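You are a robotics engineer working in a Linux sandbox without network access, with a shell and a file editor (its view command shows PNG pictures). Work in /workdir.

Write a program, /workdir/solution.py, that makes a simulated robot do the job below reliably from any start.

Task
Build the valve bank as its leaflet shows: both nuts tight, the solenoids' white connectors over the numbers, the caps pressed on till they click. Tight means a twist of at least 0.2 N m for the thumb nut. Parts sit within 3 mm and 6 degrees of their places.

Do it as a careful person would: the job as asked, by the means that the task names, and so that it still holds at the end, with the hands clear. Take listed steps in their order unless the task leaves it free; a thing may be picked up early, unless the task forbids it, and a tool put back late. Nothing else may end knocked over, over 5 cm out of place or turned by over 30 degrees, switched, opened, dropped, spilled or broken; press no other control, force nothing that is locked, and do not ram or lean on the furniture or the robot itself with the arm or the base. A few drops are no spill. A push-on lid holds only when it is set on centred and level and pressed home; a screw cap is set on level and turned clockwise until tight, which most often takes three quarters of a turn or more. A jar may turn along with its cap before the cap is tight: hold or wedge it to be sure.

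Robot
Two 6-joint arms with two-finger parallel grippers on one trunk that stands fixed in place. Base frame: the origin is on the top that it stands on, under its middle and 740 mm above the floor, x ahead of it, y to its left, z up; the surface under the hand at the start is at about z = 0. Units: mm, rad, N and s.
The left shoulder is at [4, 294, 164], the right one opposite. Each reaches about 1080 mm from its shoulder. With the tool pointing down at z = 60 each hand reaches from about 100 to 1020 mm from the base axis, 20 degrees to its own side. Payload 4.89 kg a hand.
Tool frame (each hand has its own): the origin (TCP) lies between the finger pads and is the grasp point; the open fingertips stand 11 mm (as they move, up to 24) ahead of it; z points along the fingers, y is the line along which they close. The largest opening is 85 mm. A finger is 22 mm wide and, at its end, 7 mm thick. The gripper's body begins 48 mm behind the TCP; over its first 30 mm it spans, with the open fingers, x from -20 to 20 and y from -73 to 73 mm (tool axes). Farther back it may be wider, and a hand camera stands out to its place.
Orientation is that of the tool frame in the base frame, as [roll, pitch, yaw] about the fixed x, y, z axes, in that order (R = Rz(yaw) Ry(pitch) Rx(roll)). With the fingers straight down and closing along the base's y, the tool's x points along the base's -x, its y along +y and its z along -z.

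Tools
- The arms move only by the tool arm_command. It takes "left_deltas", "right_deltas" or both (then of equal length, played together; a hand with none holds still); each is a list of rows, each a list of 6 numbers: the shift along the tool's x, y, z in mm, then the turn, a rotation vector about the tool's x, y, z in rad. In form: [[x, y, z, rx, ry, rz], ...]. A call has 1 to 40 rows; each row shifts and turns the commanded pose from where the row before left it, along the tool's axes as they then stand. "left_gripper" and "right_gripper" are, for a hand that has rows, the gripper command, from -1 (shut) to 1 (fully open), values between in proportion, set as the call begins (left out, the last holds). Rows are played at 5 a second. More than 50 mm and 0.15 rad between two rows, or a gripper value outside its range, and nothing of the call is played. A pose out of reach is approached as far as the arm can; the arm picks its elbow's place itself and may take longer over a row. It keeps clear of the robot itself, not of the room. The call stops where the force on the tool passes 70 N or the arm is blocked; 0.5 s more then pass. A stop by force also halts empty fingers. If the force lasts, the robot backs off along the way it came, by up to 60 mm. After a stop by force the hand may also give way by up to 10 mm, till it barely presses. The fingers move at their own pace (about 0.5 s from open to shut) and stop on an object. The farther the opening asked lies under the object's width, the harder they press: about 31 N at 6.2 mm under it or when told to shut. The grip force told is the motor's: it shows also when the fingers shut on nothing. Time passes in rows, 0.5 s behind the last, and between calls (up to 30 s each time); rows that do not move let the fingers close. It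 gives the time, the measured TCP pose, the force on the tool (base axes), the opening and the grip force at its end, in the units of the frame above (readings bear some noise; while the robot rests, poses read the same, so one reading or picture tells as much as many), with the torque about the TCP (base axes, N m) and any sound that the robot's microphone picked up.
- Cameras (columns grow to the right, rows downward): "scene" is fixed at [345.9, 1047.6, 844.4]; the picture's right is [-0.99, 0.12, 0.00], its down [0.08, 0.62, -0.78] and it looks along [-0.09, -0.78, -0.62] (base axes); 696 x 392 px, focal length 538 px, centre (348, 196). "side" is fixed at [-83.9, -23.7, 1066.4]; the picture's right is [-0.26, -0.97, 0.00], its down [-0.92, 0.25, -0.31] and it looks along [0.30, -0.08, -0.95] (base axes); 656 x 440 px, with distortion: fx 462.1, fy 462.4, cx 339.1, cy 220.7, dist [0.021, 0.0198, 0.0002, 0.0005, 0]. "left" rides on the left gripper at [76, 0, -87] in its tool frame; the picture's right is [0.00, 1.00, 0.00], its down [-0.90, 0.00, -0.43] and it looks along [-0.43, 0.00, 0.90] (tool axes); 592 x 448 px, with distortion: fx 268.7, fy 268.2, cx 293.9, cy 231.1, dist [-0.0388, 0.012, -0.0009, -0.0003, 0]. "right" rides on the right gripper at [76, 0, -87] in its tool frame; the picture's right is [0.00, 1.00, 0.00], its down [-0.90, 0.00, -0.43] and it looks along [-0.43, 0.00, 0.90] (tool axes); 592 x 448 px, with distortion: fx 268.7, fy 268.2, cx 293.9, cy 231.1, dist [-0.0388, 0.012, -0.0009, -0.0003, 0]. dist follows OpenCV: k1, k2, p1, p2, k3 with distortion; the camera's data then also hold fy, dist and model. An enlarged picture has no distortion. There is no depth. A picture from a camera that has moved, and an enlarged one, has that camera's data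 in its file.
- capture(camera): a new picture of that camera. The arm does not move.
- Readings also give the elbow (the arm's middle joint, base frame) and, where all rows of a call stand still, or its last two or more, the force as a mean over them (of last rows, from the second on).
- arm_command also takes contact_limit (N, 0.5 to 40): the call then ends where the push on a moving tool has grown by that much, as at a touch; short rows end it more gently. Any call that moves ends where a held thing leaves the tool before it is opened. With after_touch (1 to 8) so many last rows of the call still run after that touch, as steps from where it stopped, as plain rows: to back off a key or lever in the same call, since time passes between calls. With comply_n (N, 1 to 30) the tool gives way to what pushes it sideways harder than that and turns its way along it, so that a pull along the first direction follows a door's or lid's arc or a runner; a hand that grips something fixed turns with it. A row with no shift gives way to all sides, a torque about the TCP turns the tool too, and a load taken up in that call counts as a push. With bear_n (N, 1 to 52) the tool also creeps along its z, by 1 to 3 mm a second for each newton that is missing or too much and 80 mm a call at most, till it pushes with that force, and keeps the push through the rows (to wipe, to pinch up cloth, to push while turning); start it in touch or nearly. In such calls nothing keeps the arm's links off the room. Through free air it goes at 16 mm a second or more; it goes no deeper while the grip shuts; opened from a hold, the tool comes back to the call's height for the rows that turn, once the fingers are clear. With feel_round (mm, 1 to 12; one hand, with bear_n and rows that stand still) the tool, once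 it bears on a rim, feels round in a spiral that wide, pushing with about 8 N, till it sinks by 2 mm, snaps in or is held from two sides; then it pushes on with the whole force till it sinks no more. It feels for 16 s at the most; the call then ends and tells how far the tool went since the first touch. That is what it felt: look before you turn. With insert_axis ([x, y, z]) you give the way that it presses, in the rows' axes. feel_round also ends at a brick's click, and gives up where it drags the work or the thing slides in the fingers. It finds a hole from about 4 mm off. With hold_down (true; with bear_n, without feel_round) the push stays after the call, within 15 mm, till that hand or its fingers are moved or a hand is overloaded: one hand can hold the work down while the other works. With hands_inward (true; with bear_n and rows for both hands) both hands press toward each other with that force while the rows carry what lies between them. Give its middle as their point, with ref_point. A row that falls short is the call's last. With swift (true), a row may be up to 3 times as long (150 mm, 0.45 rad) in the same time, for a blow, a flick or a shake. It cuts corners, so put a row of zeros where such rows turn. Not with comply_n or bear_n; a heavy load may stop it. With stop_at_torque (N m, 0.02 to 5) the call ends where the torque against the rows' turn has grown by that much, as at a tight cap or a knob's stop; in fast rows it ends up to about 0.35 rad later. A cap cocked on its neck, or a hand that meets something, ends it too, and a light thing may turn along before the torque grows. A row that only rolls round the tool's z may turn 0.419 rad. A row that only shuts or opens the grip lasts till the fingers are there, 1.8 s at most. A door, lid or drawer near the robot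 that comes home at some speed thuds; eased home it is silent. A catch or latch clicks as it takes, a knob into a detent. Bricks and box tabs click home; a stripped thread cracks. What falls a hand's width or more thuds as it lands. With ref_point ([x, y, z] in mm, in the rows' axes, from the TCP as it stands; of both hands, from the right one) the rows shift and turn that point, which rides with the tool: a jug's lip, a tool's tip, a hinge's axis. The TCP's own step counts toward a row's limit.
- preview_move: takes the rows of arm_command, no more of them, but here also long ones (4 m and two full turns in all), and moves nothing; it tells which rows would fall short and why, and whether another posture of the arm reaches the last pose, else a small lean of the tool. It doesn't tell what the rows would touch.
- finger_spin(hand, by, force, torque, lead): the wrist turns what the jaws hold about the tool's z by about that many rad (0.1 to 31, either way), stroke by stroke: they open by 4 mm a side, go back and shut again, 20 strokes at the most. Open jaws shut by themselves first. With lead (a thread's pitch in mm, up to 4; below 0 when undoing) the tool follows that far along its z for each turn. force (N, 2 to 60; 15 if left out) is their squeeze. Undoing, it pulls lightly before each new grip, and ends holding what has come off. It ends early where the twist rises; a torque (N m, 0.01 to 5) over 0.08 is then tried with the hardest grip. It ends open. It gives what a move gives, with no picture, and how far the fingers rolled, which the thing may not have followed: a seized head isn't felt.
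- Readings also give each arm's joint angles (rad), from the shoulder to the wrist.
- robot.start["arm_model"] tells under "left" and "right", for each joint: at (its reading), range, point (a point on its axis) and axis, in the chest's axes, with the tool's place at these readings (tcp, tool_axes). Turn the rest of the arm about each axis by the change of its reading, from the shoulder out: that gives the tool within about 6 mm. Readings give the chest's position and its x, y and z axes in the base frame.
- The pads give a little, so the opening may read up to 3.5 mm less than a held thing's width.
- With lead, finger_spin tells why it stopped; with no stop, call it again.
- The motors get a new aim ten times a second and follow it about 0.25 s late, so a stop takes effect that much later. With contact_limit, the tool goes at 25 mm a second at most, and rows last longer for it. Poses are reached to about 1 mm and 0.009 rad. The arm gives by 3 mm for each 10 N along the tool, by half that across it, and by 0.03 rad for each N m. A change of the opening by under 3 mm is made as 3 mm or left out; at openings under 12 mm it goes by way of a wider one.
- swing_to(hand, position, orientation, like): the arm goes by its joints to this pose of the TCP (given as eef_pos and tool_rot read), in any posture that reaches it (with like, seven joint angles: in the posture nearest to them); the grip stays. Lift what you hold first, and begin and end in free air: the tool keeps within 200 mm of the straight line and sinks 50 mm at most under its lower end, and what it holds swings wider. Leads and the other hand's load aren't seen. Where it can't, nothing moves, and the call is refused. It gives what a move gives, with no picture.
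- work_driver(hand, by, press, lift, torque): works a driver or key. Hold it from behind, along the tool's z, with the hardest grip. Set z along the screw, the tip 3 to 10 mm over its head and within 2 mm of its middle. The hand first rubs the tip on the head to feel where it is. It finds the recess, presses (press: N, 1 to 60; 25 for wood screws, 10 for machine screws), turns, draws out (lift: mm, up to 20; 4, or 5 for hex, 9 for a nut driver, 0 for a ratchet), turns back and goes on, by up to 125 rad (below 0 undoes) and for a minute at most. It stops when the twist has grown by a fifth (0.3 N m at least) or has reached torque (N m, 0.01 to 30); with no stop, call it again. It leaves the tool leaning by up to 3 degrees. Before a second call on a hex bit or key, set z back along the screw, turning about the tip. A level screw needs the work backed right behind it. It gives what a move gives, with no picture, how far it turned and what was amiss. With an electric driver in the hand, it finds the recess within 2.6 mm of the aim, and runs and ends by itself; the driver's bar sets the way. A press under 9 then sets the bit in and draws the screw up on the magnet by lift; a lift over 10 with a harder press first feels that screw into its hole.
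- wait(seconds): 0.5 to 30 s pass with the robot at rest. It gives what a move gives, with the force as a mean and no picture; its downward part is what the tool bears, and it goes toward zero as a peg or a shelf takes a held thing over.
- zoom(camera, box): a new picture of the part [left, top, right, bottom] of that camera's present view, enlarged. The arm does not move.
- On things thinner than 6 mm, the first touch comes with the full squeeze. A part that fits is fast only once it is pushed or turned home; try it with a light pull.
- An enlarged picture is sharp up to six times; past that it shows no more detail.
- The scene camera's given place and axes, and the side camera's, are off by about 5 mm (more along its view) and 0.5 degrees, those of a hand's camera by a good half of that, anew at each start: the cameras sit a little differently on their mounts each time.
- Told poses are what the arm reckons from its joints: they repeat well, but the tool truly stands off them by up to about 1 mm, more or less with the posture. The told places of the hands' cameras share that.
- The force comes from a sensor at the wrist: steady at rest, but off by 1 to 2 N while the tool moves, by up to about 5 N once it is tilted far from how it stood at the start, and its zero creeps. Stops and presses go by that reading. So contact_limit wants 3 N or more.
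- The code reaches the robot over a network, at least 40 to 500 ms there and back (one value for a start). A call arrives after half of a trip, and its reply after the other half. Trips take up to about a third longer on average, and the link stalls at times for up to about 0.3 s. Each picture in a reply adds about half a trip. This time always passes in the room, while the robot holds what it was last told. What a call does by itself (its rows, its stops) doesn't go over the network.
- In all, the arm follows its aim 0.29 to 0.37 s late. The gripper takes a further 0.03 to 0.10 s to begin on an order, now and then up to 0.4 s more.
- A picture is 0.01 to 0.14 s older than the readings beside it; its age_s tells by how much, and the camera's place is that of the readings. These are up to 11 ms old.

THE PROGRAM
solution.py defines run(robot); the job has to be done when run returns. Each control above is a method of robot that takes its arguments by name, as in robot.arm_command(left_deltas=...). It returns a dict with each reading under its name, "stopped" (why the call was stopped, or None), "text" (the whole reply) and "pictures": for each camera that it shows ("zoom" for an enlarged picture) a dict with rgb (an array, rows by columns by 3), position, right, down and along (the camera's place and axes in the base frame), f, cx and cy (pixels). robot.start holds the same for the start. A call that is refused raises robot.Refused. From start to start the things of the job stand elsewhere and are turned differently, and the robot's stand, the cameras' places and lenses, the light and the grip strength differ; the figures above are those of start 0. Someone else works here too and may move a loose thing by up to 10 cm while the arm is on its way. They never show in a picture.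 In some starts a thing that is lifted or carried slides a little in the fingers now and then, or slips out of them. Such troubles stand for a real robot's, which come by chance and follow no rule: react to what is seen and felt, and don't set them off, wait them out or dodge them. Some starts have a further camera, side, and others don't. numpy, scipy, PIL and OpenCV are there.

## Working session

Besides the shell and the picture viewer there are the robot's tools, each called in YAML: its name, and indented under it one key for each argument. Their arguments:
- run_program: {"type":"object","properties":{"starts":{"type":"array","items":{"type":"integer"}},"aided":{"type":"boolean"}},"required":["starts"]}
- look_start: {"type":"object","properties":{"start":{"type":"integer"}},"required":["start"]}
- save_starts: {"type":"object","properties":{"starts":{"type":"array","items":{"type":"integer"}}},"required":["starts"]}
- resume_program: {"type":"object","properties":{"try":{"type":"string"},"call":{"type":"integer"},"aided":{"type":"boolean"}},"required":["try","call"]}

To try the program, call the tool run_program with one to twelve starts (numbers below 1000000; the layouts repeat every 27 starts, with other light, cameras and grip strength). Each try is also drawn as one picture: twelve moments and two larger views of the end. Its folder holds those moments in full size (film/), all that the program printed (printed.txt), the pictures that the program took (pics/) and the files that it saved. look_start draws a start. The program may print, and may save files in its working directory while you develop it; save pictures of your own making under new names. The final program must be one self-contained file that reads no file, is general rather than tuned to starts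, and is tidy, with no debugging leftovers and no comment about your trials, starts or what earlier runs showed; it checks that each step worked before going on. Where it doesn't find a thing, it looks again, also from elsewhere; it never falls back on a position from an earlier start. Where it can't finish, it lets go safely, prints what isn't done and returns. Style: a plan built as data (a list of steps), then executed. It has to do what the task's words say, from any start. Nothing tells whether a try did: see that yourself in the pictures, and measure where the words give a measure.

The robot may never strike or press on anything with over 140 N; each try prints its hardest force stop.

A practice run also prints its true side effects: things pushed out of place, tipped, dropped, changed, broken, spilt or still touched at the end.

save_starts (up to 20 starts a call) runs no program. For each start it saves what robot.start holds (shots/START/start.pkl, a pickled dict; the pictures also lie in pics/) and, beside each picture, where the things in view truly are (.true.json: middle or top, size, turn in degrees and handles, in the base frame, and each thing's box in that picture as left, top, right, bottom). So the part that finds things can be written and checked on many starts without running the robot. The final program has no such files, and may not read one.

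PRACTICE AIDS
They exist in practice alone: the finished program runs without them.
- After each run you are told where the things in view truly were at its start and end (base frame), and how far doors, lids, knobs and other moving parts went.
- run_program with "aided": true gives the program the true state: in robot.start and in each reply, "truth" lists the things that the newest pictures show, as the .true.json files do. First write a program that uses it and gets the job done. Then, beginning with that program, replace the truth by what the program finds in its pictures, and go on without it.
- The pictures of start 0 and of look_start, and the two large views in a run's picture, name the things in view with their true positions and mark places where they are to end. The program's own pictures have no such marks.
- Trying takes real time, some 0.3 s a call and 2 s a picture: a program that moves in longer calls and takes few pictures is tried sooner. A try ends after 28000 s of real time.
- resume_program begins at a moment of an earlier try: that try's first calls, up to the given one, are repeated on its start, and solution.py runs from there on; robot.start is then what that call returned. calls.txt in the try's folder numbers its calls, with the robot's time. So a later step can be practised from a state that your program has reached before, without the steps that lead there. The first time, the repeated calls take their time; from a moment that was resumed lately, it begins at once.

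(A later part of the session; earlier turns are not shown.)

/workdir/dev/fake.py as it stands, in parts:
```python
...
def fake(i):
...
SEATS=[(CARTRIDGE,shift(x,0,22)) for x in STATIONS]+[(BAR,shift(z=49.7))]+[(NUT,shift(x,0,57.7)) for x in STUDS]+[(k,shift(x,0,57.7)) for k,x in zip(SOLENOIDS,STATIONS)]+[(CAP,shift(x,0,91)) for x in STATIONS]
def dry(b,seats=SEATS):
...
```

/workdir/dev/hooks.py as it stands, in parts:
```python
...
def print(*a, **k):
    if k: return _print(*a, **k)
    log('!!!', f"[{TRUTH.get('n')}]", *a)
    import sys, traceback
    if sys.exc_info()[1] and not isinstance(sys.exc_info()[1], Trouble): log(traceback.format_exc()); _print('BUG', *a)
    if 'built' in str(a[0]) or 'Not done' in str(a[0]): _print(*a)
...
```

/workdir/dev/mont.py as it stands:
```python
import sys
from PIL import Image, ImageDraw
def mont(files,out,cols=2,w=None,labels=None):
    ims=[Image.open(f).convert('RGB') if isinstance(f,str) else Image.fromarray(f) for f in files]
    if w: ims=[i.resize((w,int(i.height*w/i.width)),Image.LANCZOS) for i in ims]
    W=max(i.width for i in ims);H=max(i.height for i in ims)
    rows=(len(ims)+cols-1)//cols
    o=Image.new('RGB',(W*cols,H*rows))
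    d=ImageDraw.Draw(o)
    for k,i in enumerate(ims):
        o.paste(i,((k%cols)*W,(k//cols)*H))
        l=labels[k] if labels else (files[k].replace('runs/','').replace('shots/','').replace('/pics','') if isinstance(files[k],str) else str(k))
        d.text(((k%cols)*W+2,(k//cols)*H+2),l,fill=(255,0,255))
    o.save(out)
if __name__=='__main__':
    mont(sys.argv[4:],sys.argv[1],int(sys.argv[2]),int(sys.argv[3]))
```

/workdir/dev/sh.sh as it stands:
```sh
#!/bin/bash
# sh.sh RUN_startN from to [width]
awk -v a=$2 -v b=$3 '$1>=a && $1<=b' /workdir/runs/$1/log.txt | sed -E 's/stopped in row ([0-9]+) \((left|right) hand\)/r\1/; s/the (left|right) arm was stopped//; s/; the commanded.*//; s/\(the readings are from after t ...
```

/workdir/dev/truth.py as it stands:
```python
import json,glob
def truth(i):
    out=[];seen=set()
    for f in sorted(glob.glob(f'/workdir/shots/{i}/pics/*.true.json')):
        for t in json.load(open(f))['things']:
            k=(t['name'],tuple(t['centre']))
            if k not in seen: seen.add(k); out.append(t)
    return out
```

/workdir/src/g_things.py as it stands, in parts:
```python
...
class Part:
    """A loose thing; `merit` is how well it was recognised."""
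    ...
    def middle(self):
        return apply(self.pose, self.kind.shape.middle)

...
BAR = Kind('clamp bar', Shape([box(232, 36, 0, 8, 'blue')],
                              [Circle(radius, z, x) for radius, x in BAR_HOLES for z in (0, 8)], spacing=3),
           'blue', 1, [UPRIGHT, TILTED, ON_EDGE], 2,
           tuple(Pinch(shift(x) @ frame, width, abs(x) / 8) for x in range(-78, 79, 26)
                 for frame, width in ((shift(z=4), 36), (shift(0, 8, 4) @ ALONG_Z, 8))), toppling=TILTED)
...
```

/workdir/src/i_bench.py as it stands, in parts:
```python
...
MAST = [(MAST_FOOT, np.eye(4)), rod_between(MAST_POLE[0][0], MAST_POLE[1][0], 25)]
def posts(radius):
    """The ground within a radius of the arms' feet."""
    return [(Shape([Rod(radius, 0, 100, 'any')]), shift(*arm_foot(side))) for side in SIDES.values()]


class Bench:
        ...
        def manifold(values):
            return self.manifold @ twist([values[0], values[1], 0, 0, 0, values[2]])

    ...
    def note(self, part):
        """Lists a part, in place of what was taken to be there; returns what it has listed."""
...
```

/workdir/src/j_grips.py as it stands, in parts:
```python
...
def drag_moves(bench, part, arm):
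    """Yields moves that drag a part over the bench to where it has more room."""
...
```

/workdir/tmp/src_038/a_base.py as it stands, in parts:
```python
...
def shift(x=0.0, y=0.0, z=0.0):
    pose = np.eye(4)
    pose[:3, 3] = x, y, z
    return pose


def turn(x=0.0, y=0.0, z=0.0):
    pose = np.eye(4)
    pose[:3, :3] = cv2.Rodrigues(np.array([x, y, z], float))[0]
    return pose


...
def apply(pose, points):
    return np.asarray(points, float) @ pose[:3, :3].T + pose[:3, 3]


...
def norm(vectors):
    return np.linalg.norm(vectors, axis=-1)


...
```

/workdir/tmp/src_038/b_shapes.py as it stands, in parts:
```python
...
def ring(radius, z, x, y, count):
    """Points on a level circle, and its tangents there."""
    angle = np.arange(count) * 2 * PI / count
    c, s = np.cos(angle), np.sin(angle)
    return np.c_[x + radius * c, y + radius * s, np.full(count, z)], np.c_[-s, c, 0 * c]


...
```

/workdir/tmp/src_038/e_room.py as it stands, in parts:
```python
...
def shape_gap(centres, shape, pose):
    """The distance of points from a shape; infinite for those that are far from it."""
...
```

```bash
cd /workdir; sed -n '168,196p' runs/042_start3/log.txt | cut -c1-170; cat dev/env.py | head -30; cat tmp/f6.py
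```

```text
 1943 !!! [626] black solenoid onto station 2: the right arm finds no clear route
 1947 !!! [626] black solenoid onto station 2: the right arm finds no clear route
 2002   [631] stopped in row 6 (right hand): TOUCH 
 2022 id 120 black [  67. -169.] -> ('black solenoid', array([  63.8, -161.1,   15. ]), 90, 51, 1.28)
 2026 [640] mouth121 black solenoid facing 0.74 contrast 1.65 true [-0.8  0.1 -0. ] 67.0 90
 2026 [640]    replan [  63.85 -161.13   15.  ] [  63.91 -162.31   15.  ] tcp [  -2.2 -133.9  139.1] F [-0.6, -1.7, -1.7] Tz 0.17 w 56.5 g 0.1 q5 2.15
 2029 !!! [640] black solenoid onto station 2: the right arm finds no clear route
 2040 !!! [641] black solenoid onto station 2: the right arm finds no clear route
 2047 !!! [642] black solenoid onto station 2: the right arm finds no clear route
 2055 !!! [643] black solenoid onto station 2: the right arm finds no clear route
 2064 !!! [644] black solenoid onto station 2: the right arm finds no clear route
 2071 !!! [645] black solenoid onto station 2: the right arm finds no clear route
 2079 !!! [646] black solenoid onto station 2: the right arm finds no clear route
 2086 !!! [647] black solenoid onto station 2: the right arm finds no clear route
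 2093 !!! [648] black solenoid onto station 2: the right arm finds no clear route
 2099 !!! [649] black solenoid onto station 2: the right arm finds no clear route
 2106 !!! [650] black solenoid onto station 2: the right arm finds no clear route
 2113 !!! [651] black solenoid onto station 2: the right arm finds no clear route
 2120 !!! [652] black solenoid onto station 2: the right arm finds no clear route
 2126 !!! [653] black solenoid onto station 2: the right arm finds no clear route
 2134 !!! [654] black solenoid onto station 2: the right arm finds no clear route
 2141 !!! [655] black solenoid onto station 2: the right arm finds no clear route
 2150 !!! [656] black solenoid onto station 2: the right arm finds no clear route
 2157 !!! [657] black solenoid onto station 2: the right arm finds no clear route
 2157 === STUCK
 2162 !!! [658] Standing clear: the right arm finds no clear route
 2168 !!! [659] Standing clear: the right arm finds no clear route
 2173 !!! [660] Standing clear: the right arm finds no clear route
 2179 !!! [661] Standing clear: the right arm finds no clear route
import sys,glob,json,os
sys.path.insert(0,'/workdir/dev')
from cam import load,rect
from mont import mont
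from truth import truth
for f in sorted(glob.glob('/workdir/src/*.py')):
    exec(compile(open(f).read(),f,'exec'))
def draw(view,items,k=2,img=None):
    im=cv2.resize(view.rgb,None,fx=k,fy=k,interpolation=cv2.INTER_CUBIC) if img is None else img
    for shape,pose in items:
        _,px,n=outline(view,shape,inverse(view.pose)@pose)
        for p in px: cv2.circle(im,tuple(np.round(((p+.5)*k-.5)*8).astype(int)),6,(255,0,255),-1,cv2.LINE_AA,3)
    return im
# dry re-righting from random drops
exec(open('/workdir/dev/fake.py').read())
rng=np.random.default_rng(int(sys.argv[1]))
for n in range(int(sys.argv[2])):
    i=int(rng.integers(27)); b=fake(i); k=int(rng.choice([0,1,4,5,6,7,8,9,10,11])); 
    for kind,seat in SEATS[:k]:
        p=[p for p in b.loose if p.kind is kind][0]; b.loose.remove(p); b.fitted.append(Part(kind,b.manifold@seat))
    kind,seat=SEATS[k]
    ps=[p for p in b.loose if p.kind is kind]; p=ps[0]; b.loose.remove(p)
    for q in ps[1:]: b.loose.remove(q); b.fitted.append(q)
    atts=kind.attitudes[1:]+([UPENDED]*2 if kind in SOLENOIDS else [UPENDED] if kind is not CARTRIDGE else [])
    att=atts[rng.integers(len(atts))]
    while True:
        xy=p.middle[:2]+rng.normal(size=2)*60
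        P=shift(*xy)@turn(z=rng.uniform(0,6.28))@kind.resting(att)
        pts=apply(P,kind.shape.skin)
        if min(shape_gap(pts,*t).min() for t in b.things()+MAST)>2 and xy[0]>-20 and xy[1]>b.top[0,1]+25 and min(norm(xy-arm_foot(s)[:2]) for s in (1,-1))>110: break
    b.note(Part(kind,kind.plain(P)))
    print(i,kind.name,'up %.1f'%P[2,2],xy.round(),' '.join(dry(b,[SEATS[k]])),flush=True)
```

```bash
cd /workdir; cat dev/fake.py; cat tmp/f7.py; cat src/g_things.py | sed -n 1,159p
```

```text
exec(open('/workdir/dev/sv.py').read())
class FA:
    def __init__(s,name): s.name=name; s.side=SIDES[name]; s.joints=PARKED; s.pose=hand_pose((200,0,200)); s.opening=40
KN={k.name:k for k in KINDS}
def fake(i):
    b=Bench.__new__(Bench); b.arm,b.idle=FA('right'),FA('left'); b.hold=None
    T=truth(i); Lt=[t for t in T if 'leaflet' in t['name']][0]; L=Lt['centre']
    fx=469 if L[0]>500 else 419; cy=round((L[1]+3)/50)*50-3
    b.manifold=shift(fx-215,cy,0)@turn(z=-PI/2)
    b.leaflet=shift(*L[:2],0)@turn(z=np.radians(Lt['yaw']))@shift(y=-97.5)@LEAFLET_SLOPE
    b.furniture=[(LEAFLET_STAND,b.leaflet),(Shape([box(260,2400,0,135,'any',x=130)]),shift(fx))]
    b.top=np.array([[-45,cy-591],[fx,700.]]); b.bounds=np.array([[-330,cy-591],[fx+260,700.]]); b.floor=100
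    b.loose=[]; b.fitted=[]; b.open_seat=None; b.failures=[]; b.leeway=0
    for n,c,yaw,tilt in true_parts(i):
        if n in('bar rest','rack'): continue
        k=KN[n]; att=turn(y=1.765) if tilt>50 else UPRIGHT
        P=shift(*c[:2],0)@turn(z=np.radians(yaw))@k.resting(att)
        if k is BAR: P=shift(z=14)@P
        if k is CARTRIDGE and c[2]>42: P=shift(z=6)@P
        b.note(Part(k,P))
    b.note(Part(RACK,shift(fx-142,cy+300)@turn(z=PI/2)))
    return b
SEATS=[(CARTRIDGE,shift(x,0,22)) for x in STATIONS]+[(BAR,shift(z=49.7))]+[(NUT,shift(x,0,57.7)) for x in STUDS]+[(k,shift(x,0,57.7)) for k,x in zip(SOLENOIDS,STATIONS)]+[(CAP,shift(x,0,91)) for x in STATIONS]
def dry(b,seats=SEATS):
    out=[]
    for kind,seat in seats:
        seat=b.manifold@seat
        for tries in range(6):
            t=time.time()
            try: m=choose_move(b,kind,seat)
            except Trouble as e: out.append(f'FAIL {kind.name}'); break
            if m.arm is not b.arm: b.arm,b.idle=b.idle,b.arm; out.append('|')
            b.loose.remove(m.part)
            if m.goal is None:
                b.fitted.append(Part(kind,seat)); out.append(f'{kind.name[:3]}{m.cost:.0f}'+('' if m.grip.cost<1 else '*')); break
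            P=m.goal
            out.append(f'[{m.part.kind.name[:3]} {m.cost:.0f} w{m.grip.width} lean {lean_of(m.place@m.grip.pose):.2f}>{lean_of(P@m.grip.pose):.2f} up {P[2,2]:.1f} {P[:2,3].round()} {time.time()-t:.0f}s]')
            P=m.part.kind.left_alone(P)
            b.note(Part(m.part.kind,P))
    return out
# dry re-righting of the bar from random drops
exec(open('/workdir/dev/fake.py').read())
rng=np.random.default_rng(int(sys.argv[1]))
for n in range(int(sys.argv[2])):
    i=int(rng.integers(27)); b=fake(i); k=3
    for kind,seat in SEATS[:k]:
        p=[p for p in b.loose if p.kind is kind][0]; b.loose.remove(p); b.fitted.append(Part(kind,b.manifold@seat))
    kind,seat=SEATS[k]
    p=[p for p in b.loose if p.kind is kind][0]; b.loose.remove(p)
    att=[ON_EDGE,ON_EDGE,UPRIGHT][n%3]
    while True:
        xy=p.middle[:2]+rng.normal(size=2)*70
        P=shift(*xy)@turn(z=heading(p.pose)+rng.normal()*.5)@kind.resting(att)
        pts=apply(P,kind.shape.skin)
        if min(shape_gap(pts,*t).min() for t in b.things()+MAST)>2 and xy[0]>20 and min(norm(pts[:,:2]-arm_foot(s)[:2]).min() for s in (1,-1))>80: break
    b.note(Part(kind,kind.plain(P)))
    print(i,'up %.1f'%P[2,2],xy.round(),' '.join(dry(b,[SEATS[k]])),flush=True)
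for i,xy,yaw in ((4,(323,-6),-91),(13,(184,-8),-90),(12,(269,-2),-92),(18,(416,-365),-87))[int(sys.argv[1])%2::2]:
    b=fake(i)
    for kind,seat in SEATS[:3]:
        p=[p for p in b.loose if p.kind is kind][0]; b.loose.remove(p); b.fitted.append(Part(kind,b.manifold@seat))
    b.loose=[p for p in b.loose if p.kind is not BAR]; b.note(Part(BAR,shift(*xy)@turn(z=np.radians(yaw))))
    print(i,xy,' '.join(dry(b,[SEATS[3]])),flush=True)


# ---------------------------------------------------------------- the things of the job

STATIONS, STUDS = (-52.0, 0.0, 52.0), (-100.0, 100.0)
DECK, BAR_TOP, STUD_TOP, STEM_TOP = 45.0, 57.7, 66.0, 99.0

# The manifold's x runs from station 1 to station 3; its numbers and ports are on its -y side.
MANIFOLD = Shape([box(290, 90, 0, 6, 'black'), box(236, 56, 6, DECK, 'steel')],
                 [Circle(10.4, DECK - 1, x) for x in STATIONS], spacing=4)
FITTINGS = Shape([box(22, 15, 14, 30, 'brass', x=129), box(18, 18, 12, 30, 'steel', x=-127)]
                 + [box(17, 14, 12, 29, 'blue', x, -35) for x in STATIONS]
                 + [Rod(4, DECK, STUD_TOP, 'steel', x) for x in STUDS])

# The leaflet's x runs along its foot, its y up the sheet. Two of its pictures are landmarks:
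# the cap, and the bank from above, onto which ABOVE_PANEL maps the manifold's frame.
LEAFLET_SLOPE = shift(z=6) @ turn(x=PI / 3)
ABOVE_PANEL = shift(150.5, 64) @ np.diag([0.314, 0.314, 0, 1])
LEAFLET = Shape([box(420, 300, -3, 0, 'white', y=150), box(91, 28, 0, 0.3, 'black', 150.5, 64),
                 box(21, 24, 0, 0.3, 'yellow', -14.5, 124.5)], spacing=5)
LEAFLET_STAND = Shape([box(426, 304, -200, 1, 'any', y=150)])
CARTON_HEIGHT, CARTON_DEPTH = 135.0, 260.0


# A pinch closes along the y of its frame; the less it costs, the better it holds.
Pinch = namedtuple('Pinch', 'frame width cost')
ALONG_X, ALONG_Z = turn(z=PI / 2), turn(x=PI / 2)
ROUND = 24


def stands(pose):
    """Whether a thing's own z points straight up."""
    return pose[2, 2] > 0.9999


@dataclass(eq=False)
class Kind:
    """A kind of loose thing.

    `attitudes` are the ways it can rest, the proper one first. `spins` is how often it looks
    alike in one turn about its z. `pinches` are where the fingers may take it. A kind with a
    `mouth` looks alike from both ends, but for a circle of that radius on its underside. A kind
    with a `toppling` attitude is a slab: it falls flat from there, and either face may be up.
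    """
    name: str
    shape: Shape
    colour: str
    count: int
    attitudes: list
    spins: int
    pinches: tuple = ()
    mouth: float = None
    toppling: np.ndarray = None

    def resting(self, attitude):
        """The pose in which it rests so on the origin."""
        middle = apply(attitude, self.shape.middle)
        return shift(-middle[0], -middle[1], -apply(attitude, self.shape.corners)[:, 2].min()) @ attitude

    def plain(self, pose):
        """A pose as `identify` gives it: a slab face up, a round thing without spin about its axis."""
        if self.toppling is not None:
            return max(self.twins(pose), key=lambda twin: twin[2, 2] + twin[2, 1])
        if self.spins != ROUND:
            return pose
        axis = pose[:3, 2]
        yaw = np.arctan2(axis[1], axis[0]) if abs(axis[2]) < 0.9999 else 0.0
        return shift(*pose[:3, 3]) @ turn(z=yaw) @ turn(y=np.arccos(np.clip(axis[2], -1, 1)))

    def left_alone(self, pose):
        """The pose in which it comes to rest when it is let go in the open."""
        if self.toppling is not None and np.allclose(pose[2, :3], self.toppling[2, :3]):
            foot = shift(*min(self.shape.corners, key=pose[2, :3].dot))
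            pose = pose @ foot @ inverse(self.toppling) @ inverse(foot)
        return self.plain(pose)

    def turned_over(self, pose, toward):
        """A pose turned end for end, resting as low, and with the same outline seen from a direction."""
        bulk = max(self.shape.hulls, key=lambda hull: np.ptp(hull, axis=0).prod())
        over = self.plain(pose @ shift(z=2 * bulk[:, 2].mean()) @ turn(y=PI))
        return shift(*toward / toward[2] * (self.shape.bottom(pose) - self.shape.bottom(over))) @ over

    def alike(self, pose):
        """The poses, turned about the upright, that cannot be told from this one."""
        spins = self.spins if abs(pose[2, 2]) > 0.9999 else 1
        return [pose @ turn(z=2 * PI * k / spins) for k in range(spins)]

    def twins(self, pose):
        """The poses that are alike, and for a slab those in which it is turned over as well."""
        if self.toppling is None:
            return self.alike(pose)
        middle = shift(*self.shape.middle)
        return [pose] + [pose @ middle @ turn(*PI * axis) @ inverse(middle) for axis in np.eye(3)]


@dataclass(eq=False)
class Part:
    """A loose thing; `merit` is how well it was recognised."""
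    kind: Kind
    pose: np.ndarray
    merit: float = 1.0

    @property
    def middle(self):
        return apply(self.pose, self.kind.shape.middle)

    @property
    def corners(self):
        return apply(self.pose, self.kind.shape.corners)

    @property
    def thing(self):
        return self.kind.shape, self.pose

    @property
    def frame(self):
        """Points that frame it in a picture, with some room round it."""
        return np.vstack([self.corners + 6 * way for way in np.r_[np.eye(3), -np.eye(3)]])

    def refit(self, view, across, up=0.0):
        """Its pose as a close picture shows it, expected within so many mm; and the fit."""
        spin = 0.06 * (len(self.kind.alike(self.pose)) < ROUND)
        return refine([view], self.kind.shape, self.pose, (across, across, up, 0, 0, spin), FINE_REACHES)


UPRIGHT, UPENDED, LYING = np.eye(4), turn(y=PI), turn(y=PI / 2)
TILTED, ON_EDGE = turn(x=1.14), turn(x=PI / 2)
REST_HEIGHT = 14.0
CARTRIDGE = Kind('cartridge', Shape([Rod(10, 0, 23, 'brass'), Rod(14, 23, 27, 'brass'),
                                     Rod(6, 27, 66.5, 'steel'), Rod(4, 66.5, 75.7, 'steel')],
                                    [Circle(10, 5.4), Circle(2.6, 77)]),
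                 'brass', 3, [UPRIGHT, turn(y=1.765), turn(y=1.4), LYING], ROUND,
                 (Pinch(shift(z=35.5), 12, 0), Pinch(shift(z=43), 12, 1.5), Pinch(shift(z=54), 12, 4),
                  Pinch(shift(z=25), 28, 5), Pinch(shift(z=38.5) @ ALONG_Z, 77, 5)))
BAR_HOLES = [(6.4, x) for x in STATIONS] + [(4.2, x) for x in STUDS]
BAR = Kind('clamp bar', Shape([box(232, 36, 0, 8, 'blue')],
                              [Circle(radius, z, x) for radius, x in BAR_HOLES for z in (0, 8)], spacing=3),
           'blue', 1, [UPRIGHT, TILTED, ON_EDGE], 2,
           tuple(Pinch(shift(x) @ frame, width, abs(x) / 8) for x in range(-78, 79, 26)
                 for frame, width in ((shift(z=4), 36), (shift(0, 8, 4) @ ALONG_Z, 8))), toppling=TILTED)
NUT = Kind('thumb nut', Shape([Rod(8, 0, 6.4, 'brass'), Rod(12.4, 6.4, 17, 'brass'), Rod(11.7, 17, 18, 'brass')],
                              [Circle(4.25, 18), Circle(5.1, 0)]),
           'brass', 2, [UPRIGHT, turn(y=0.925), LYING, UPENDED], ROUND,
           (Pinch(shift(z=12), 25, 0), Pinch(shift(z=9) @ ALONG_Z, 18, 1)), mouth=5.1)
CAP = Kind('cap', Shape([Rod(9.5, 0, 15, 'yellow')], [Circle(4.2, 0)]),
           'yellow', 3, [UPRIGHT, LYING, UPENDED], ROUND,
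           (Pinch(shift(z=8.5), 19, 0), Pinch(shift(z=8) @ ALONG_Z, 16, 1)), mouth=4.2)
SOLENOIDS = [Kind(f'{colour} solenoid',
                  Shape([box(30, 34, 0, 32, colour), box(20, 12, 6, 25, 'white', y=-23)],
                        [Circle(6.5, 32), Circle(6.5, 0)]),
                  colour, 1, [UPRIGHT, LYING, turn(x=-PI / 2), turn(x=PI / 2)], 1,
                  (Pinch(shift(0, -6, 16), 46, 1.5), Pinch(shift(z=16) @ ALONG_Z, 32, 1),
                   *(Pinch(shift(0, y, 16) @ ALONG_X, 30, abs(y) / 4) for y in (0, 11, -11))), mouth=7.7)
             for colour in ('red', 'black', 'green')]
RACK = Kind('rack', Shape([box(170, 48, 0, 20, 'tan')], spacing=4), 'tan', 1, [UPRIGHT], 2)
BAR_REST = Kind('bar rest', Shape([box(12, 60, 0, REST_HEIGHT, 'tan', x) for x in (-75, 75)]
                                  + [box(138, 16, 0, 7, 'tan')], spacing=4), 'tan', 1, [UPRIGHT], 2)
PARTS = [BAR, CARTRIDGE, NUT, CAP, *SOLENOIDS]
KINDS = [BAR, RACK, BAR_REST, *PARTS[1:]]
```

```bash
cd /workdir; cat > tmp/f8.py <<'E'
exec(open('/workdir/dev/fake.py').read())
b=fake(13)
for kind,seat in SEATS[:3]:
    p=[p for p in b.loose if p.kind is kind][0]; b.loose.remove(p); b.fitted.append(Part(kind,b.manifold@seat))
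b.loose=[p for p in b.loose if p.kind is not BAR]; b.note(Part(BAR,shift(190,42.3)@turn(z=np.radians(-96))))
print(b.manifold[:2,3],[(p.kind.name,p.middle.round()) for p in b.loose if norm(p.middle[:2]-[190,42])<200])
part=b.loose[-1]; bench=b
skin, things = apply(part.pose, part.kind.shape.skin), bench.things(part) + MAST + posts(80)
ways = np.vstack([ring(length, 0, 0, 0, 16)[0] for length in (35, 70)])
points = skin + np.linspace(0, 1, 9)[:, None, None, None] * ways[:, None]
gaps = np.min([shape_gap(points, *thing) for thing in things] + [(points[..., :2] - bench.top[0]).min(-1)], 0)
rooms = -np.exp(-gaps / 25).mean(-1)
print(gaps[0].min(), gaps.min((0,2)).round(1), (1-rooms[-1]/rooms[0]).round(2))
for a in (b.arm,b.idle): print([round(m.cost,1) for m in drag_moves(b,part,a)])
print(dry(b,[SEATS[3]]))
E
python3 tmp/f8.py; python3 dev/mont.py tmp/b.png 2 700 $(ls runs/042_start13/film/* | tail -2)
```

```text
[254.  -3.] [('bar rest', array([189., 221.,   7.])), ('cap', array([339.,  34.,   8.])), ('clamp bar', array([190.,  42.,   4.]))]
0.0 [-2.7 -2.7 -2.7 -0.2  0.  -5.7 -3.8 -4.8 -5.2 -5.5 -5.4 -2.7 -2.7 -2.7 -2.7 -2.7 -2.7 -2.7 -2.7 -2.7 -2.7 -5.7 -5.8 -4.8 -5.4 -5.5 -5.4 -2.4 -2.7 -2.7 -2.7 -2.7] [-0.55 -0.41 -0.21 -0.06 -0.01  0.15  0.28  0.36  0.39  0.43  0.44  0.26 -0.01 -0.27 -0.53 -0.65 -0.72 -0.52 -0.38 -0.16 -0.1   0.21  0.35  0.44  0.51  0.74  0.79  0.61  0.02 -0.59 -0.87 -0.89]
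[]
[]
['FAIL clamp bar']
```

View /workdir/tmp/b.png

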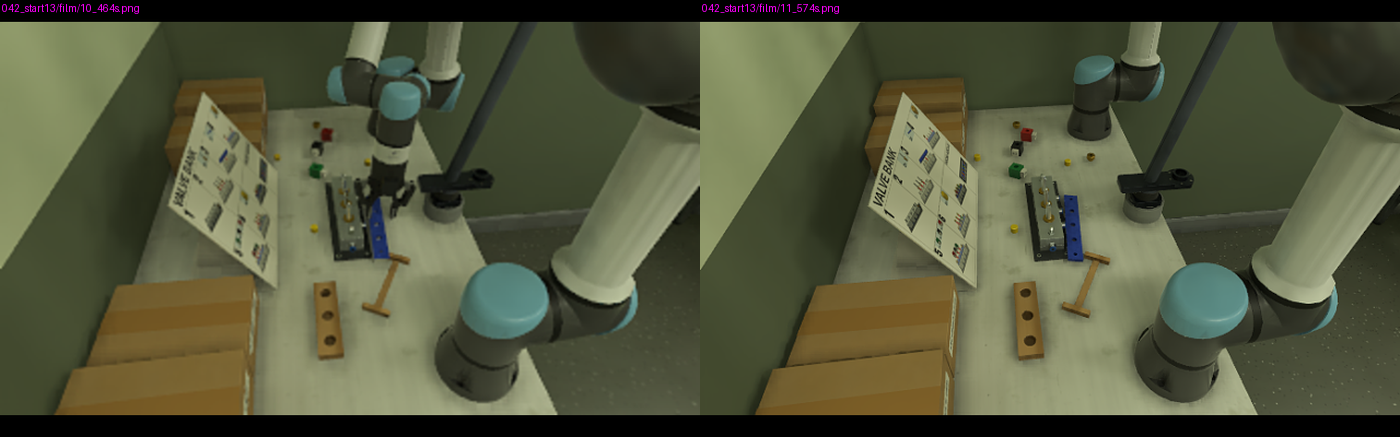

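```bash
cd /workdir; grep -E "near|TOSSED|!!!|DROP|left the tool|replan" runs/042_start21/log.txt | sed -E 's/array//; s/  +/ /g; s/\[[0-9]+\] //; s/fit \[[^]]*\]//' | cut -c1-140 | tail -42; echo;  grep -E "near|TOSSED|!!!|DROP|left the tool|replan" runs/042_start5/log.txt | sed -E 's/array//; s/  +/ /g; s/\[[0-9]+\] //; s/fit \[[^]]*\]//' | cut -c1-140 | tail -32
```

```text
 303 === TOSSED cartridge from [379. 123. 163.] [([405, 226, 12], 171, 101), ([248, 120, 11], 18, 101), ([308, 51, 13], 24, 95)]
 339 near022 right cartridge w 12 lean 0.72 relay [249.4 82.1 18.9]  s 0.74 dz -0.0 true [-0.4 0.8 -0.6] 18.0 101
 416 near025 right cartridge w 12 lean 0.00 [ 320.2 -327.9 0. ]  s 0.82 dz -0.0 true [-0.2 -0.1 1.1] 124.0 0
 445 === TOSSED cartridge from [ 327. -231. 168.] [([405, 226, 12], 171, 101), ([268, -308, 12], 136, 101), ([308, 51, 13], 24, 95)]
 491 near029 right cartridge w 12 lean 0.70 relay [324.4 16.8 14. ]  s 0.55 dz 0.0 true [-0.1 0. -1. ] 24.0 95
 559 near032 right cartridge w 12 lean 0.00 [ 319.5 -375.4 0. ]  s 0.83 dz -0.0 true [-0.5 -0.6 1.1] -164.0 0
 584 === TOSSED cartridge from [ 330. -348. 156.] [([405, 226, 12], 171, 101), ([268, -308, 12], 136, 101), ([295, -425, 12], 133, 101)]
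 638 near036 right cartridge w 12 lean 0.15 relay [ 289.8 -278.4 18.9]  s 0.71 dz -0.0 true [0.2 0.3 0.4] 136.0 101
 722 near039 left cartridge w 12 lean 0.72 relay [ 381.2 -327.9 18.9]  s 0.72 dz -0.0 true [ 0.9 -0.6 -0.6] 83.0 101
 824 near042 left cartridge w 12 lean 0.00 [145.9 -28.9 0. ]  s 0.77 dz -0.0 true [ 1.1 -0.1 1.1] 169.0 0
 856 === TOSSED cartridge from [146. -29. 177.] [([405, 226, 12], 171, 101), ([179, 34, 12], 148, 101), ([295, -425, 12], 133, 101)]
 914 near046 left cartridge w 12 lean 0.89 relay [162. 1.5 18.9]  s 0.75 dz -0.0 true [ 0.1 -0.6 0.4] 148.0 101
 1005 near049 left cartridge w 12 lean 0.00 [ 346.3 -303.6 0. ]  s 0.74 dz -0.0 true [0.7 0.6 1.1] 27.0 0
 1102 near055 left cartridge w 12 lean 0.33 relay [394.6 189.5 15.4]  s 0.77 dz -3.6 true [1.1 0.5 3.9] 171.0 101
 1110 !!! cartridge into bore 2: the fingers came down on something at the cartridge
 1167 near058 left cartridge w 12 lean 0.15 relay [ 311.1 -392.3 18.9]  s 0.64 dz -0.0 true [0.1 0.8 0.4] 133.0 101
 1256 near061 left cartridge w 12 lean 0.72 relay [ 346.7 -341.6 18.9]  s 0.64 dz -0.0 true [ 0.8 -0.6 -0.6] -16.0 101
 1346 near064 left cartridge w 12 lean 0.00 [144.5 -29.7 0. ]  s 0.80 dz -0.0 true [ 0.5 -0.3 1.1] -169.0 0
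 1377 === TOSSED cartridge from [170. -50. 179.] [([405, 226, 11], 173, 101), ([254, -51, 61], 57, 0), ([170, -49, 39], -143, 0)]
 1408 near068 left cartridge w 12 lean 0.00 [169.6 -49. 0. ]  s 0.83 dz -0.0 true [ 0.4 -0. 1.1] -143.0 0
 1432 === TOSSED cartridge from [175. -54. 178.] [([405, 226, 11], 173, 101), ([254, -51, 61], 57, 0), ([82, -1, 12], -113, 101)]
 1473 near072 left cartridge w 28 lean 0.02 relay [395. 191. 18.9]  s 0.71 dz -0.0 true [ 0.6 -0.9 -0.6] 173.0 101
 1556 near075 right cartridge w 12 lean 0.72 relay [ 294.9 -356.5 18.9]  s 0.72 dz -0.0 true [-0.1 0.1 -0.6] 142.0 101
 1629 near078 right cartridge w 12 lean 0.00 [369.1 -4.2 0. ]  s 0.83 dz -0.0 true [-0.1 0.2 1.1] 12.0 0
 1655 === TOSSED cartridge from [290. -72. 176.] [([378, -44, 12], 82, 101), ([254, -51, 61], 57, 0), ([82, -1, 12], -113, 101)]
 1693 near082 right cartridge w 12 lean 0.02 relay [340.9 -40.4 18.9]  s 0.77 dz 0.0 true [0.2 0.4 0.4] 82.0 101
 1768 near085 right cartridge w 12 lean 0.72 relay [371.9 10.7 18.9]  s 0.72 dz -0.0 true [ 0.1 0.1 -0.6] 178.0 101
 1857 near088 right cartridge w 12 lean 0.00 [ 321.2 -329.8 0. ]  s 0.82 dz -0.0 true [-0.2 -0.2 1.1] 11.0 0
 1894 === TOSSED cartridge from [ 310. -210. 167.] [([368, -207, 24], 85, 124), ([254, -51, 61], 57, 0), ([82, -1, 12], -113, 101)]
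 1960 near092 right cartridge w 28 lean 0.33 relay [113.4 -19.1 18.9]  s 0.92 dz -0.0 true [1. 0. 0.4] -113.0 101
 2036 replan [153.33 46.98 11.64] [145. 46. 11.64] tcp [ 143.9 -108.9 133.9] F [1.2, -0.7, 0.6] Tz 0.18 w 22.4 g 0.0 q5 -0.19
 2060 near096 left cartridge w 12 lean 0.89 relay [159.2 82.7 18.9]  s 0.76 dz -0.0 true [ 0. -0.1 0.4] 16.0 101
 2120 near099 left cartridge w 12 lean 0.00 [ 144.8 -155.4 0. ]  s 0.83 dz -0.0 true [0.2 0.4 1.1] -66.0 0
 2146 === TOSSED cartridge from [ 145. -155. 177.] [([368, -207, 24], 85, 124), ([254, -51, 61], 57, 0), ([81, -159, 12], -90, 101)]
 2203 near103 right cartridge w 12 lean 0.89 relay [ 118.2 -156.3 18.9]  s 0.79 dz -0.0 true [-0.2 0.4 0.4] -90.0 101
 2226 !!! cartridge into bore 2: the right arm finds no clear route
 2305 near106 right cartridge w 12 lean 0.00 [245.5 120.4 0. ]  s 0.87 dz -0.0 true [-0.5 0.6 1.1] -113.0 0
 2423 near112 right cartridge w 12 lean 0.24 relay [ 336.2 -207.3 45.7]  s 0.92 dz -0.0 true [ 0.4 -0.3 -0.5] 85.0 124
 2481 near115 right cartridge w 12 lean 0.89 relay [369.7 -39.2 18.9]  s 0.71 dz -0.0 true [-0. 0. -0.6] 177.0 101
 2546 near118 right cartridge w 12 lean 0.00 [ 319.7 -328.5 0. ]  s 0.79 dz -0.0 true [ 0.3 -0.5 1.1] 12.0 0
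 2575 === TOSSED cartridge from [ 278. -191. 172.] [([295, -184, 37], 141, 34), ([254, -51, 61], 57, 0), ([253, -103, 61], -169, 0)]
 2611 replan None [ 287.27 -188.48 26.55] tcp [ 300.5 -183.1 149.6] F [-0.7, 0.7, 0.5] Tz -0.01 w 38.4 g 0.1 q5 -0.02

 224 near014 right cartridge w 12 lean 0.00 [294.2 -23.8 0. ]  s 0.88 dz 0.0 true [-1.2 -0.2 1.1] -10.0 0
 249 === TOSSED cartridge from [273. -29. 178.] [([359, 173, 39], -118, 0), ([68, -41, 39], -97, 0), ([280, -101, 12], 154, 101)]
 284 near018 right cartridge w 12 lean 0.00 [359.9 173.2 0. ]  s 0.81 dz 0.0 true [-0.9 -0.2 1.1] -118.0 0
 312 === TOSSED cartridge from [287. 61. 186.] [([314, 115, 12], -9, 101), ([68, -41, 39], -97, 0), ([280, -101, 12], 154, 101)]
 345 near022 right cartridge w 12 lean 0.00 [ 68.7 -40.1 0. ]  s 0.85 dz 0.0 true [-0.7 -0.9 1.1] -97.0 0
 366 === TOSSED cartridge from [ 69. -40. 148.] [([314, 115, 12], -9, 101), ([8, -60, 11], -65, 101), ([280, -101, 12], 154, 101)]
 419 near026 right cartridge w 12 lean 0.02 relay [287.2 -64.1 18.9]  s 0.75 dz -0.0 true [-1.3 -0.2 0.4] 154.0 101
 492 near029 right cartridge w 12 lean 0.89 relay [320.5 -16.6 18.9]  s 0.75 dz -0.0 true [-0.4 0.4 -0.6] -16.0 101
 560 near032 right cartridge w 12 lean 0.00 [344.7 321.9 0. ]  s 0.85 dz 0.0 true [-0.7 -0.9 1.1] 11.0 0
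 587 === TOSSED cartridge from [307. 158. 209.] [([313, 115, 12], -6, 101), ([8, -60, 11], -65, 101), ([380, 168, 12], -109, 101)]
 646 near036 right cartridge w 77 lean 0.40 relay [302. 80.3 18.9]  s 0.86 dz -0.0 true [-0.9 -0.5 0.4] -6.0 101
 726 replan [325.98 14.77 11.64] [320. 21. 11.64] tcp [241.7 -58.2 136.8] F [-0.3, -1.0, 0.6] Tz 0.06 w 22.4 g 0.0 q5 -1.01
 757 near040 left cartridge w 12 lean 0.72 relay [355.1 37.3 18.9]  s 0.71 dz -0.0 true [0.5 0.2 0.4] -151.0 101
 848 near043 left cartridge w 12 lean 0.00 [295.5 72.2 0. ]  s 0.89 dz -0.0 true [-0.5 -1.2 1.1] -87.0 0
 885 === TOSSED cartridge from [239. -16. 169.] [([330, -17, 12], 24, 101), ([8, -60, 11], -65, 101), ([380, 168, 12], -109, 101)]
 950 near047 left cartridge w 12 lean 0.02 relay [293.5 -18.4 18.9]  s 0.66 dz -0.0 true [-0.7 1. 0.4] 24.0 101
 1022 replan [ 287.95 -304.06 11.64] [ 295. -304. 11.64] tcp [ 294.3 -190.9 137.9] F [2.2, 0.1, 0.2] Tz -0.19 w 21.6 g 0.1 q5 2.54
 1072 near051 right cartridge w 12 lean 0.72 relay [ 282.4 -341. 18.9]  s 0.76 dz -0.0 true [-0.6 0.4 0.4] 160.0 101
 1154 near054 right cartridge w 12 lean 0.00 [ 320.2 -103.6 0. ]  s 0.81 dz -0.0 true [-1.2 -0.4 1.1] 41.0 0
 1265 near060 right cartridge w 12 lean 0.33 relay [344. 170.3 18.9]  s 0.93 dz 0.0 true [-1.1 -0.6 0.4] -109.0 101
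 1339 near063 right cartridge w 12 lean 0.89 relay [318.8 8.3 18.9]  s 0.77 dz -0.0 true [-0.7 0.6 -0.6] -16.0 101
 1413 near066 right cartridge w 12 lean 0.00 [344.2 320.7 0. ]  s 0.87 dz 0.0 true [-0.2 -0.7 1.1] 11.0 0
 1439 === TOSSED cartridge from [263. -4. 216.] [([204, -51, 61], 176, 0), ([8, -60, 11], -65, 101), ([339, 2, 12], 116, 101)]
 1485 near070 right cartridge w 12 lean 0.02 relay [303.3 -1. 17.7]  s 0.87 dz -1.3 true [-1.3 -0.2 1.6] 116.0 101
 1545 near073 right cartridge w 12 lean 0.89 relay [ 315.6 -141.7 18.9]  s 0.77 dz -0.0 true [-0.3 0.6 0.4] -147.0 101
 1602 near076 right cartridge w 12 lean 0.00 [320.6 21.7 0. ]  s 0.83 dz -0.0 true [-0.6 -0.7 1.1] -31.0 0
 1632 === TOSSED cartridge from [249. -57. 177.] [([204, -51, 61], 176, 0), ([8, -60, 11], -65, 101), ([360, -47, 22], 16, 71)]
 1848 near087 left cartridge w 77 lean 0.56 relay [ 44.1 -49. 15.5]  s 0.81 dz -3.5 true [-0.6 -0.1 2.8] -65.0 101
 2084 near095 right cartridge w 12 lean 0.89 relay [ 296. -341.6 18.9]  s 0.75 dz -0.0 true [-0.9 0.4 -0.6] -173.0 101
 2293 near103 left cartridge w 12 lean 0.00 [317.6 19.9 0. ]  s 0.81 dz -0.0 true [0.4 0.1 1.1] 11.0 0
 2322 === TOSSED cartridge from [288. -24. 158.] [([204, -51, 61], 176, 0), ([318, -123, 12], -60, 101), ([360, -47, 22], 16, 71)]
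 2498 near112 right cartridge w 12 lean 0.02 relay [ 350.9 -104.9 18.9]  s 0.74 dz -0.0 true [-0.6 0.2 0.4] -60.0 101
```

```bash
cd /workdir; dev/sh.sh 042_start5 1632 1850 130 | grep -v "^ *[0-9]* *\[" | head -20; dev/sh.sh 042_start21 2575 2800 130; python3 dev/mont.py tmp/b.png 2 700 $(ls runs/042_start5/film/* | tail -1) $(ls runs/042_start21/film/* | tail -1); sed -n '/^def identify/,$p' src/h_chart.py | head -80; grep -n "^def \|^class " src/h_chart.py
```

```text
 1632 === TOSSED cartridge from [249. -57. 177.] [([204, -51, 61], 176, 0), ([8, -60, 11], -65, 101), ([360, -47, 22], 16, 71)]
 1642 id 78 brass [368. -72.] -> ('cap', ([371.3, -72.3, 9.5]), 90, 170, 0.81)
 1648 id 79 brass [333. -48.] -> None
 1658 id 80 brass [333. -49.] -> ('thumb nut', ([331.6, -49.1, 12.4]), 90, 9, 0.86)
 1733 id 81 brass [276. 257.] -> None
 1838 id 86 brass [ 24. -55.] -> ('cartridge', ([ 8.1, -60. , 11.6]), 101, 17, 1.29)
 2575 === TOSSED cartridge from [ 278. -191. 172.] [([295, -184, 37], 141, 34), ([254, -51, 61], 57, 0), ([253, -103, 61], -169, 0
 2588 id 120 brass [ 307. -181.] -> ('cartridge', ([ 287.3, -188.5, 26.6]), 62, -158, 0.93)
 2607 id 121 brass [ 311. -180.] -> None
 2611 [760] replan None [ 287.27 -188.48 26.55] tcp [ 300.5 -183.1 149.6] F [-0.7, 0.7, 0.5] Tz -0.01 w 38.4 g 0.1 q5 -0.02
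 2623 id 122 brass [ 307. -181.] -> ('thumb nut', ([ 308.9, -181.2, 12.4]), 90, -40, 1.12)
 2663 id 123 brass [ 306. -154.] -> None
def identify(chart, cell, options, expected=()):
    """The part that best explains a patch of colour, of the (kind, level) options; or None.

    Where no resting pose is convincing, propped ones are tried, and those of the expected parts.
    """
    guesses = []
    for kind, level in options:
        for attitude in kind.attitudes:
            poses = [chart.placed(kind.shape, shift(z=level) @ pose, kind.colour, cell)
                     for pose in rest_poses(kind, attitude)]
            matches = [chart.match(kind.shape, pose, 6 + kind.shape.radius / 3) for pose in poses]
            around = [each.agreed for each in matches]
            peaks = (around >= np.roll(around, 1)) & (around >= np.roll(around, -1))
            guesses += [(chart.align(kind.shape, guess, 0.13), kind) for guess in itertools.compress(matches, peaks)]
    guesses.sort(key=lambda each: -each[0].agreed)
    most = guesses[0][0].agreed

    def judged(kind, pose, tilt):
        pose, _ = refine([chart.view], kind.shape, pose, (3, 3, 0, tilt, tilt, 0.15), (3, 2, 1.5, 1))
        guess = chart.match(kind.shape, pose, 0)
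        edges = edge_evidence(chart.view, kind.shape, pose) / np.sqrt(most) / 10
        bias = -PROPPED_DOUBT if tilt else 0.04 * stands(pose)
        return guess.agreed / most + edges + bias, Part(kind, kind.plain(pose), guess.agreed / guess.area + edges)

    found = sorted((judged(kind, guess.pose, 0) for guess, kind in guesses[:20]
                    if guess.agreed > max(0.6 * most, 0.2 * guess.area)), key=itemgetter(0), reverse=True)
    if found and found[0][1].merit < SURE_MERIT:
        found += [judged(part.kind, chart.match(part.kind.shape, pose, 12).pose, 0.15) for _, part in found[:3]
                  for pose in propped_poses(part.kind.shape, part.pose) if part.kind.pinches]
        found += [judged(part.kind, part.pose, 0.15) for part in expected]
    best = max(found, key=itemgetter(0))[1] if found else None
    return best if best and best.merit > LEAST_MERIT else None


def circle_contrast(view, pose, radius):
    """How clearly a picture shows a circle about a pose's origin, at both ends of its diameters."""
    outward = ring(1, 0, 0, 0, 160)[0]
    centres = np.array(list(itertools.product(*[np.linspace(-1.5, 1.5, 13)] * 2, [0])))[:, None]
    inner, outer = (np.sqrt(view.sample(view.project(apply(pose, centres + each * outward))) + 8)
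                    for each in (radius - 0.3, radius + 0.5))
    sectors = norm((inner - outer).reshape(len(centres), 2, -1, 8, 3).mean(3))
    return np.percentile(sectors.min(1), 65, axis=1).max()

16:def kindred(colour):
20:def disc(radius):
25:def fill(canvas, cells, value):
30:class Chart:
160:def window(image, low, high):
166:def best_supported(fits):
172:def find_manifold(charts):
185:def right_way_round(charts, pose):
194:def lights_at(charts, points):
203:def find_leaflet(charts):
220:def solenoid_order(view, sheet, white):
235:def find_cartons(charts):
249:def find_wall(charts, span):
258:def rest_poses(kind, attitude):
265:def edge_evidence(view, shape, pose):
276:def propped_poses(shape, pose):
285:def identify(chart, cell, options, expected=()):
319:def circle_contrast(view, pose, radius):
```

View /workdir/tmp/b.png

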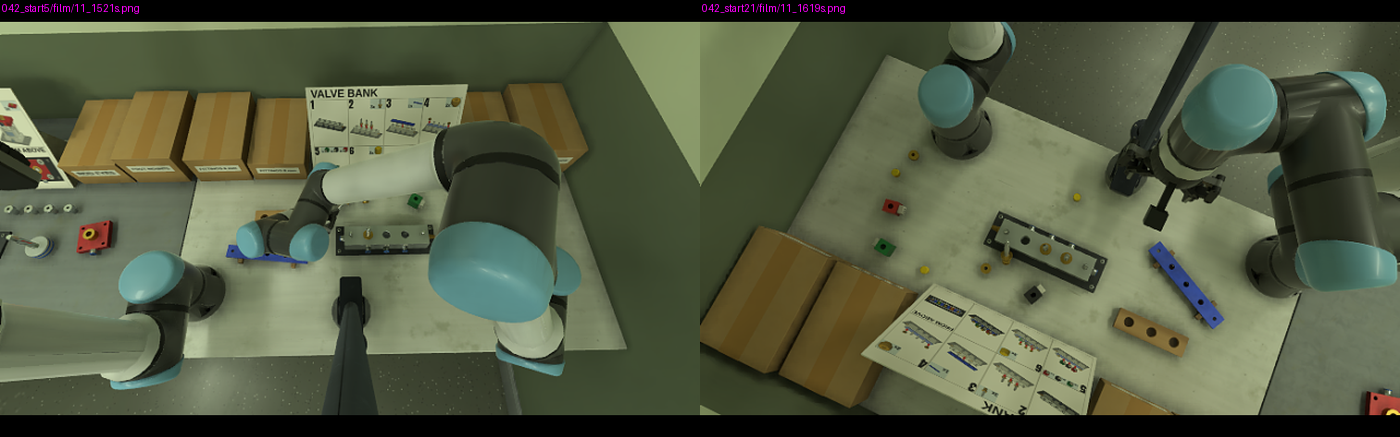

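```bash
cd /workdir; sed -n 256,284p src/h_chart.py; cat dev/v.py; python3 dev/v.py 3 042_start5/id078.pkl 042_start5/id079.pkl 042_start5/id080.pkl 042_start21/id120.pkl 042_start21/id121.pkl 042_start21/id122.pkl
```

```text
def rest_poses(kind, attitude):
    """The poses in which a kind of thing rests on the origin, turned all the way round."""
    spins = len(kind.alike(attitude))
    count = 1 if spins == ROUND else 24
    return [turn(z=2 * PI / spins * k / count) @ kind.resting(attitude) for k in range(count)]


def edge_evidence(view, shape, pose):
    """The length (mm) of a shape's edges that a picture shows, less that which it lacks."""
    _, pixels, normals = outline(view, shape, inverse(view.pose) @ pose)
    if len(pixels) == 0:
        return 0.0
    scale = view.scale(apply(pose, shape.middle))
    gaps, strengths = nearest_edges(view, pixels, normals, 2 * scale)
    there = np.clip(strengths / view.grain / 4 - 0.5, 0, 1) * (np.abs(gaps) < max(scale, 1.2))
    return (there - 0.55).sum() * shape.spacing


def propped_poses(shape, pose):
    """A resting pose with each of its sides raised in turn, as when it leans on something."""
    flat = max(pose[:2, :3].T, key=norm)
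    for way in np.array([[*flat, 0], [-flat[1], flat[0], 0]]):
        span = np.ptp(apply(pose, shape.corners) @ way)
        for rise, sign in itertools.product((9, 24, 48, 85) if span > 150 else (9, 24), (-1, 1)):
            yield shape.moved(pose, np.r_[0, 0, 0, np.cross(way, UP) * np.arctan(sign * rise / span)])


# usage: v.py cols run/pkl ...  -> raw pictures to tmp/b.png
import sys,pickle,cv2,numpy as np
n=int(sys.argv[1]); ims=[cv2.imdecode(pickle.load(open('/workdir/runs/'+f+'.pkl','rb'))['view']['png'],1) for f in sys.argv[2:]]
ims=[cv2.resize(i,(480,363),interpolation=cv2.INTER_AREA) for i in ims]
while len(ims)%n: ims.append(ims[0]*0)
cv2.imwrite('/workdir/tmp/b.png',np.vstack([np.hstack(ims[i:i+n]) for i in range(0,len(ims),n)])[...,::-1])Traceback (most recent call last):
  File "/workdir/dev/v.py", line 3, in <module>
    n=int(sys.argv[1]); ims=[cv2.imdecode(pickle.load(open('/workdir/runs/'+f+'.pkl','rb'))['view']['png'],1) for f in sys.argv[2:]]
                                                      ~~~~^^^^^^^^^^^^^^^^^^^^^^^^^^^^^^^^
FileNotFoundError: [Errno 2] No such file or directory: '/workdir/runs/042_start5/id078.pkl.pkl'
```

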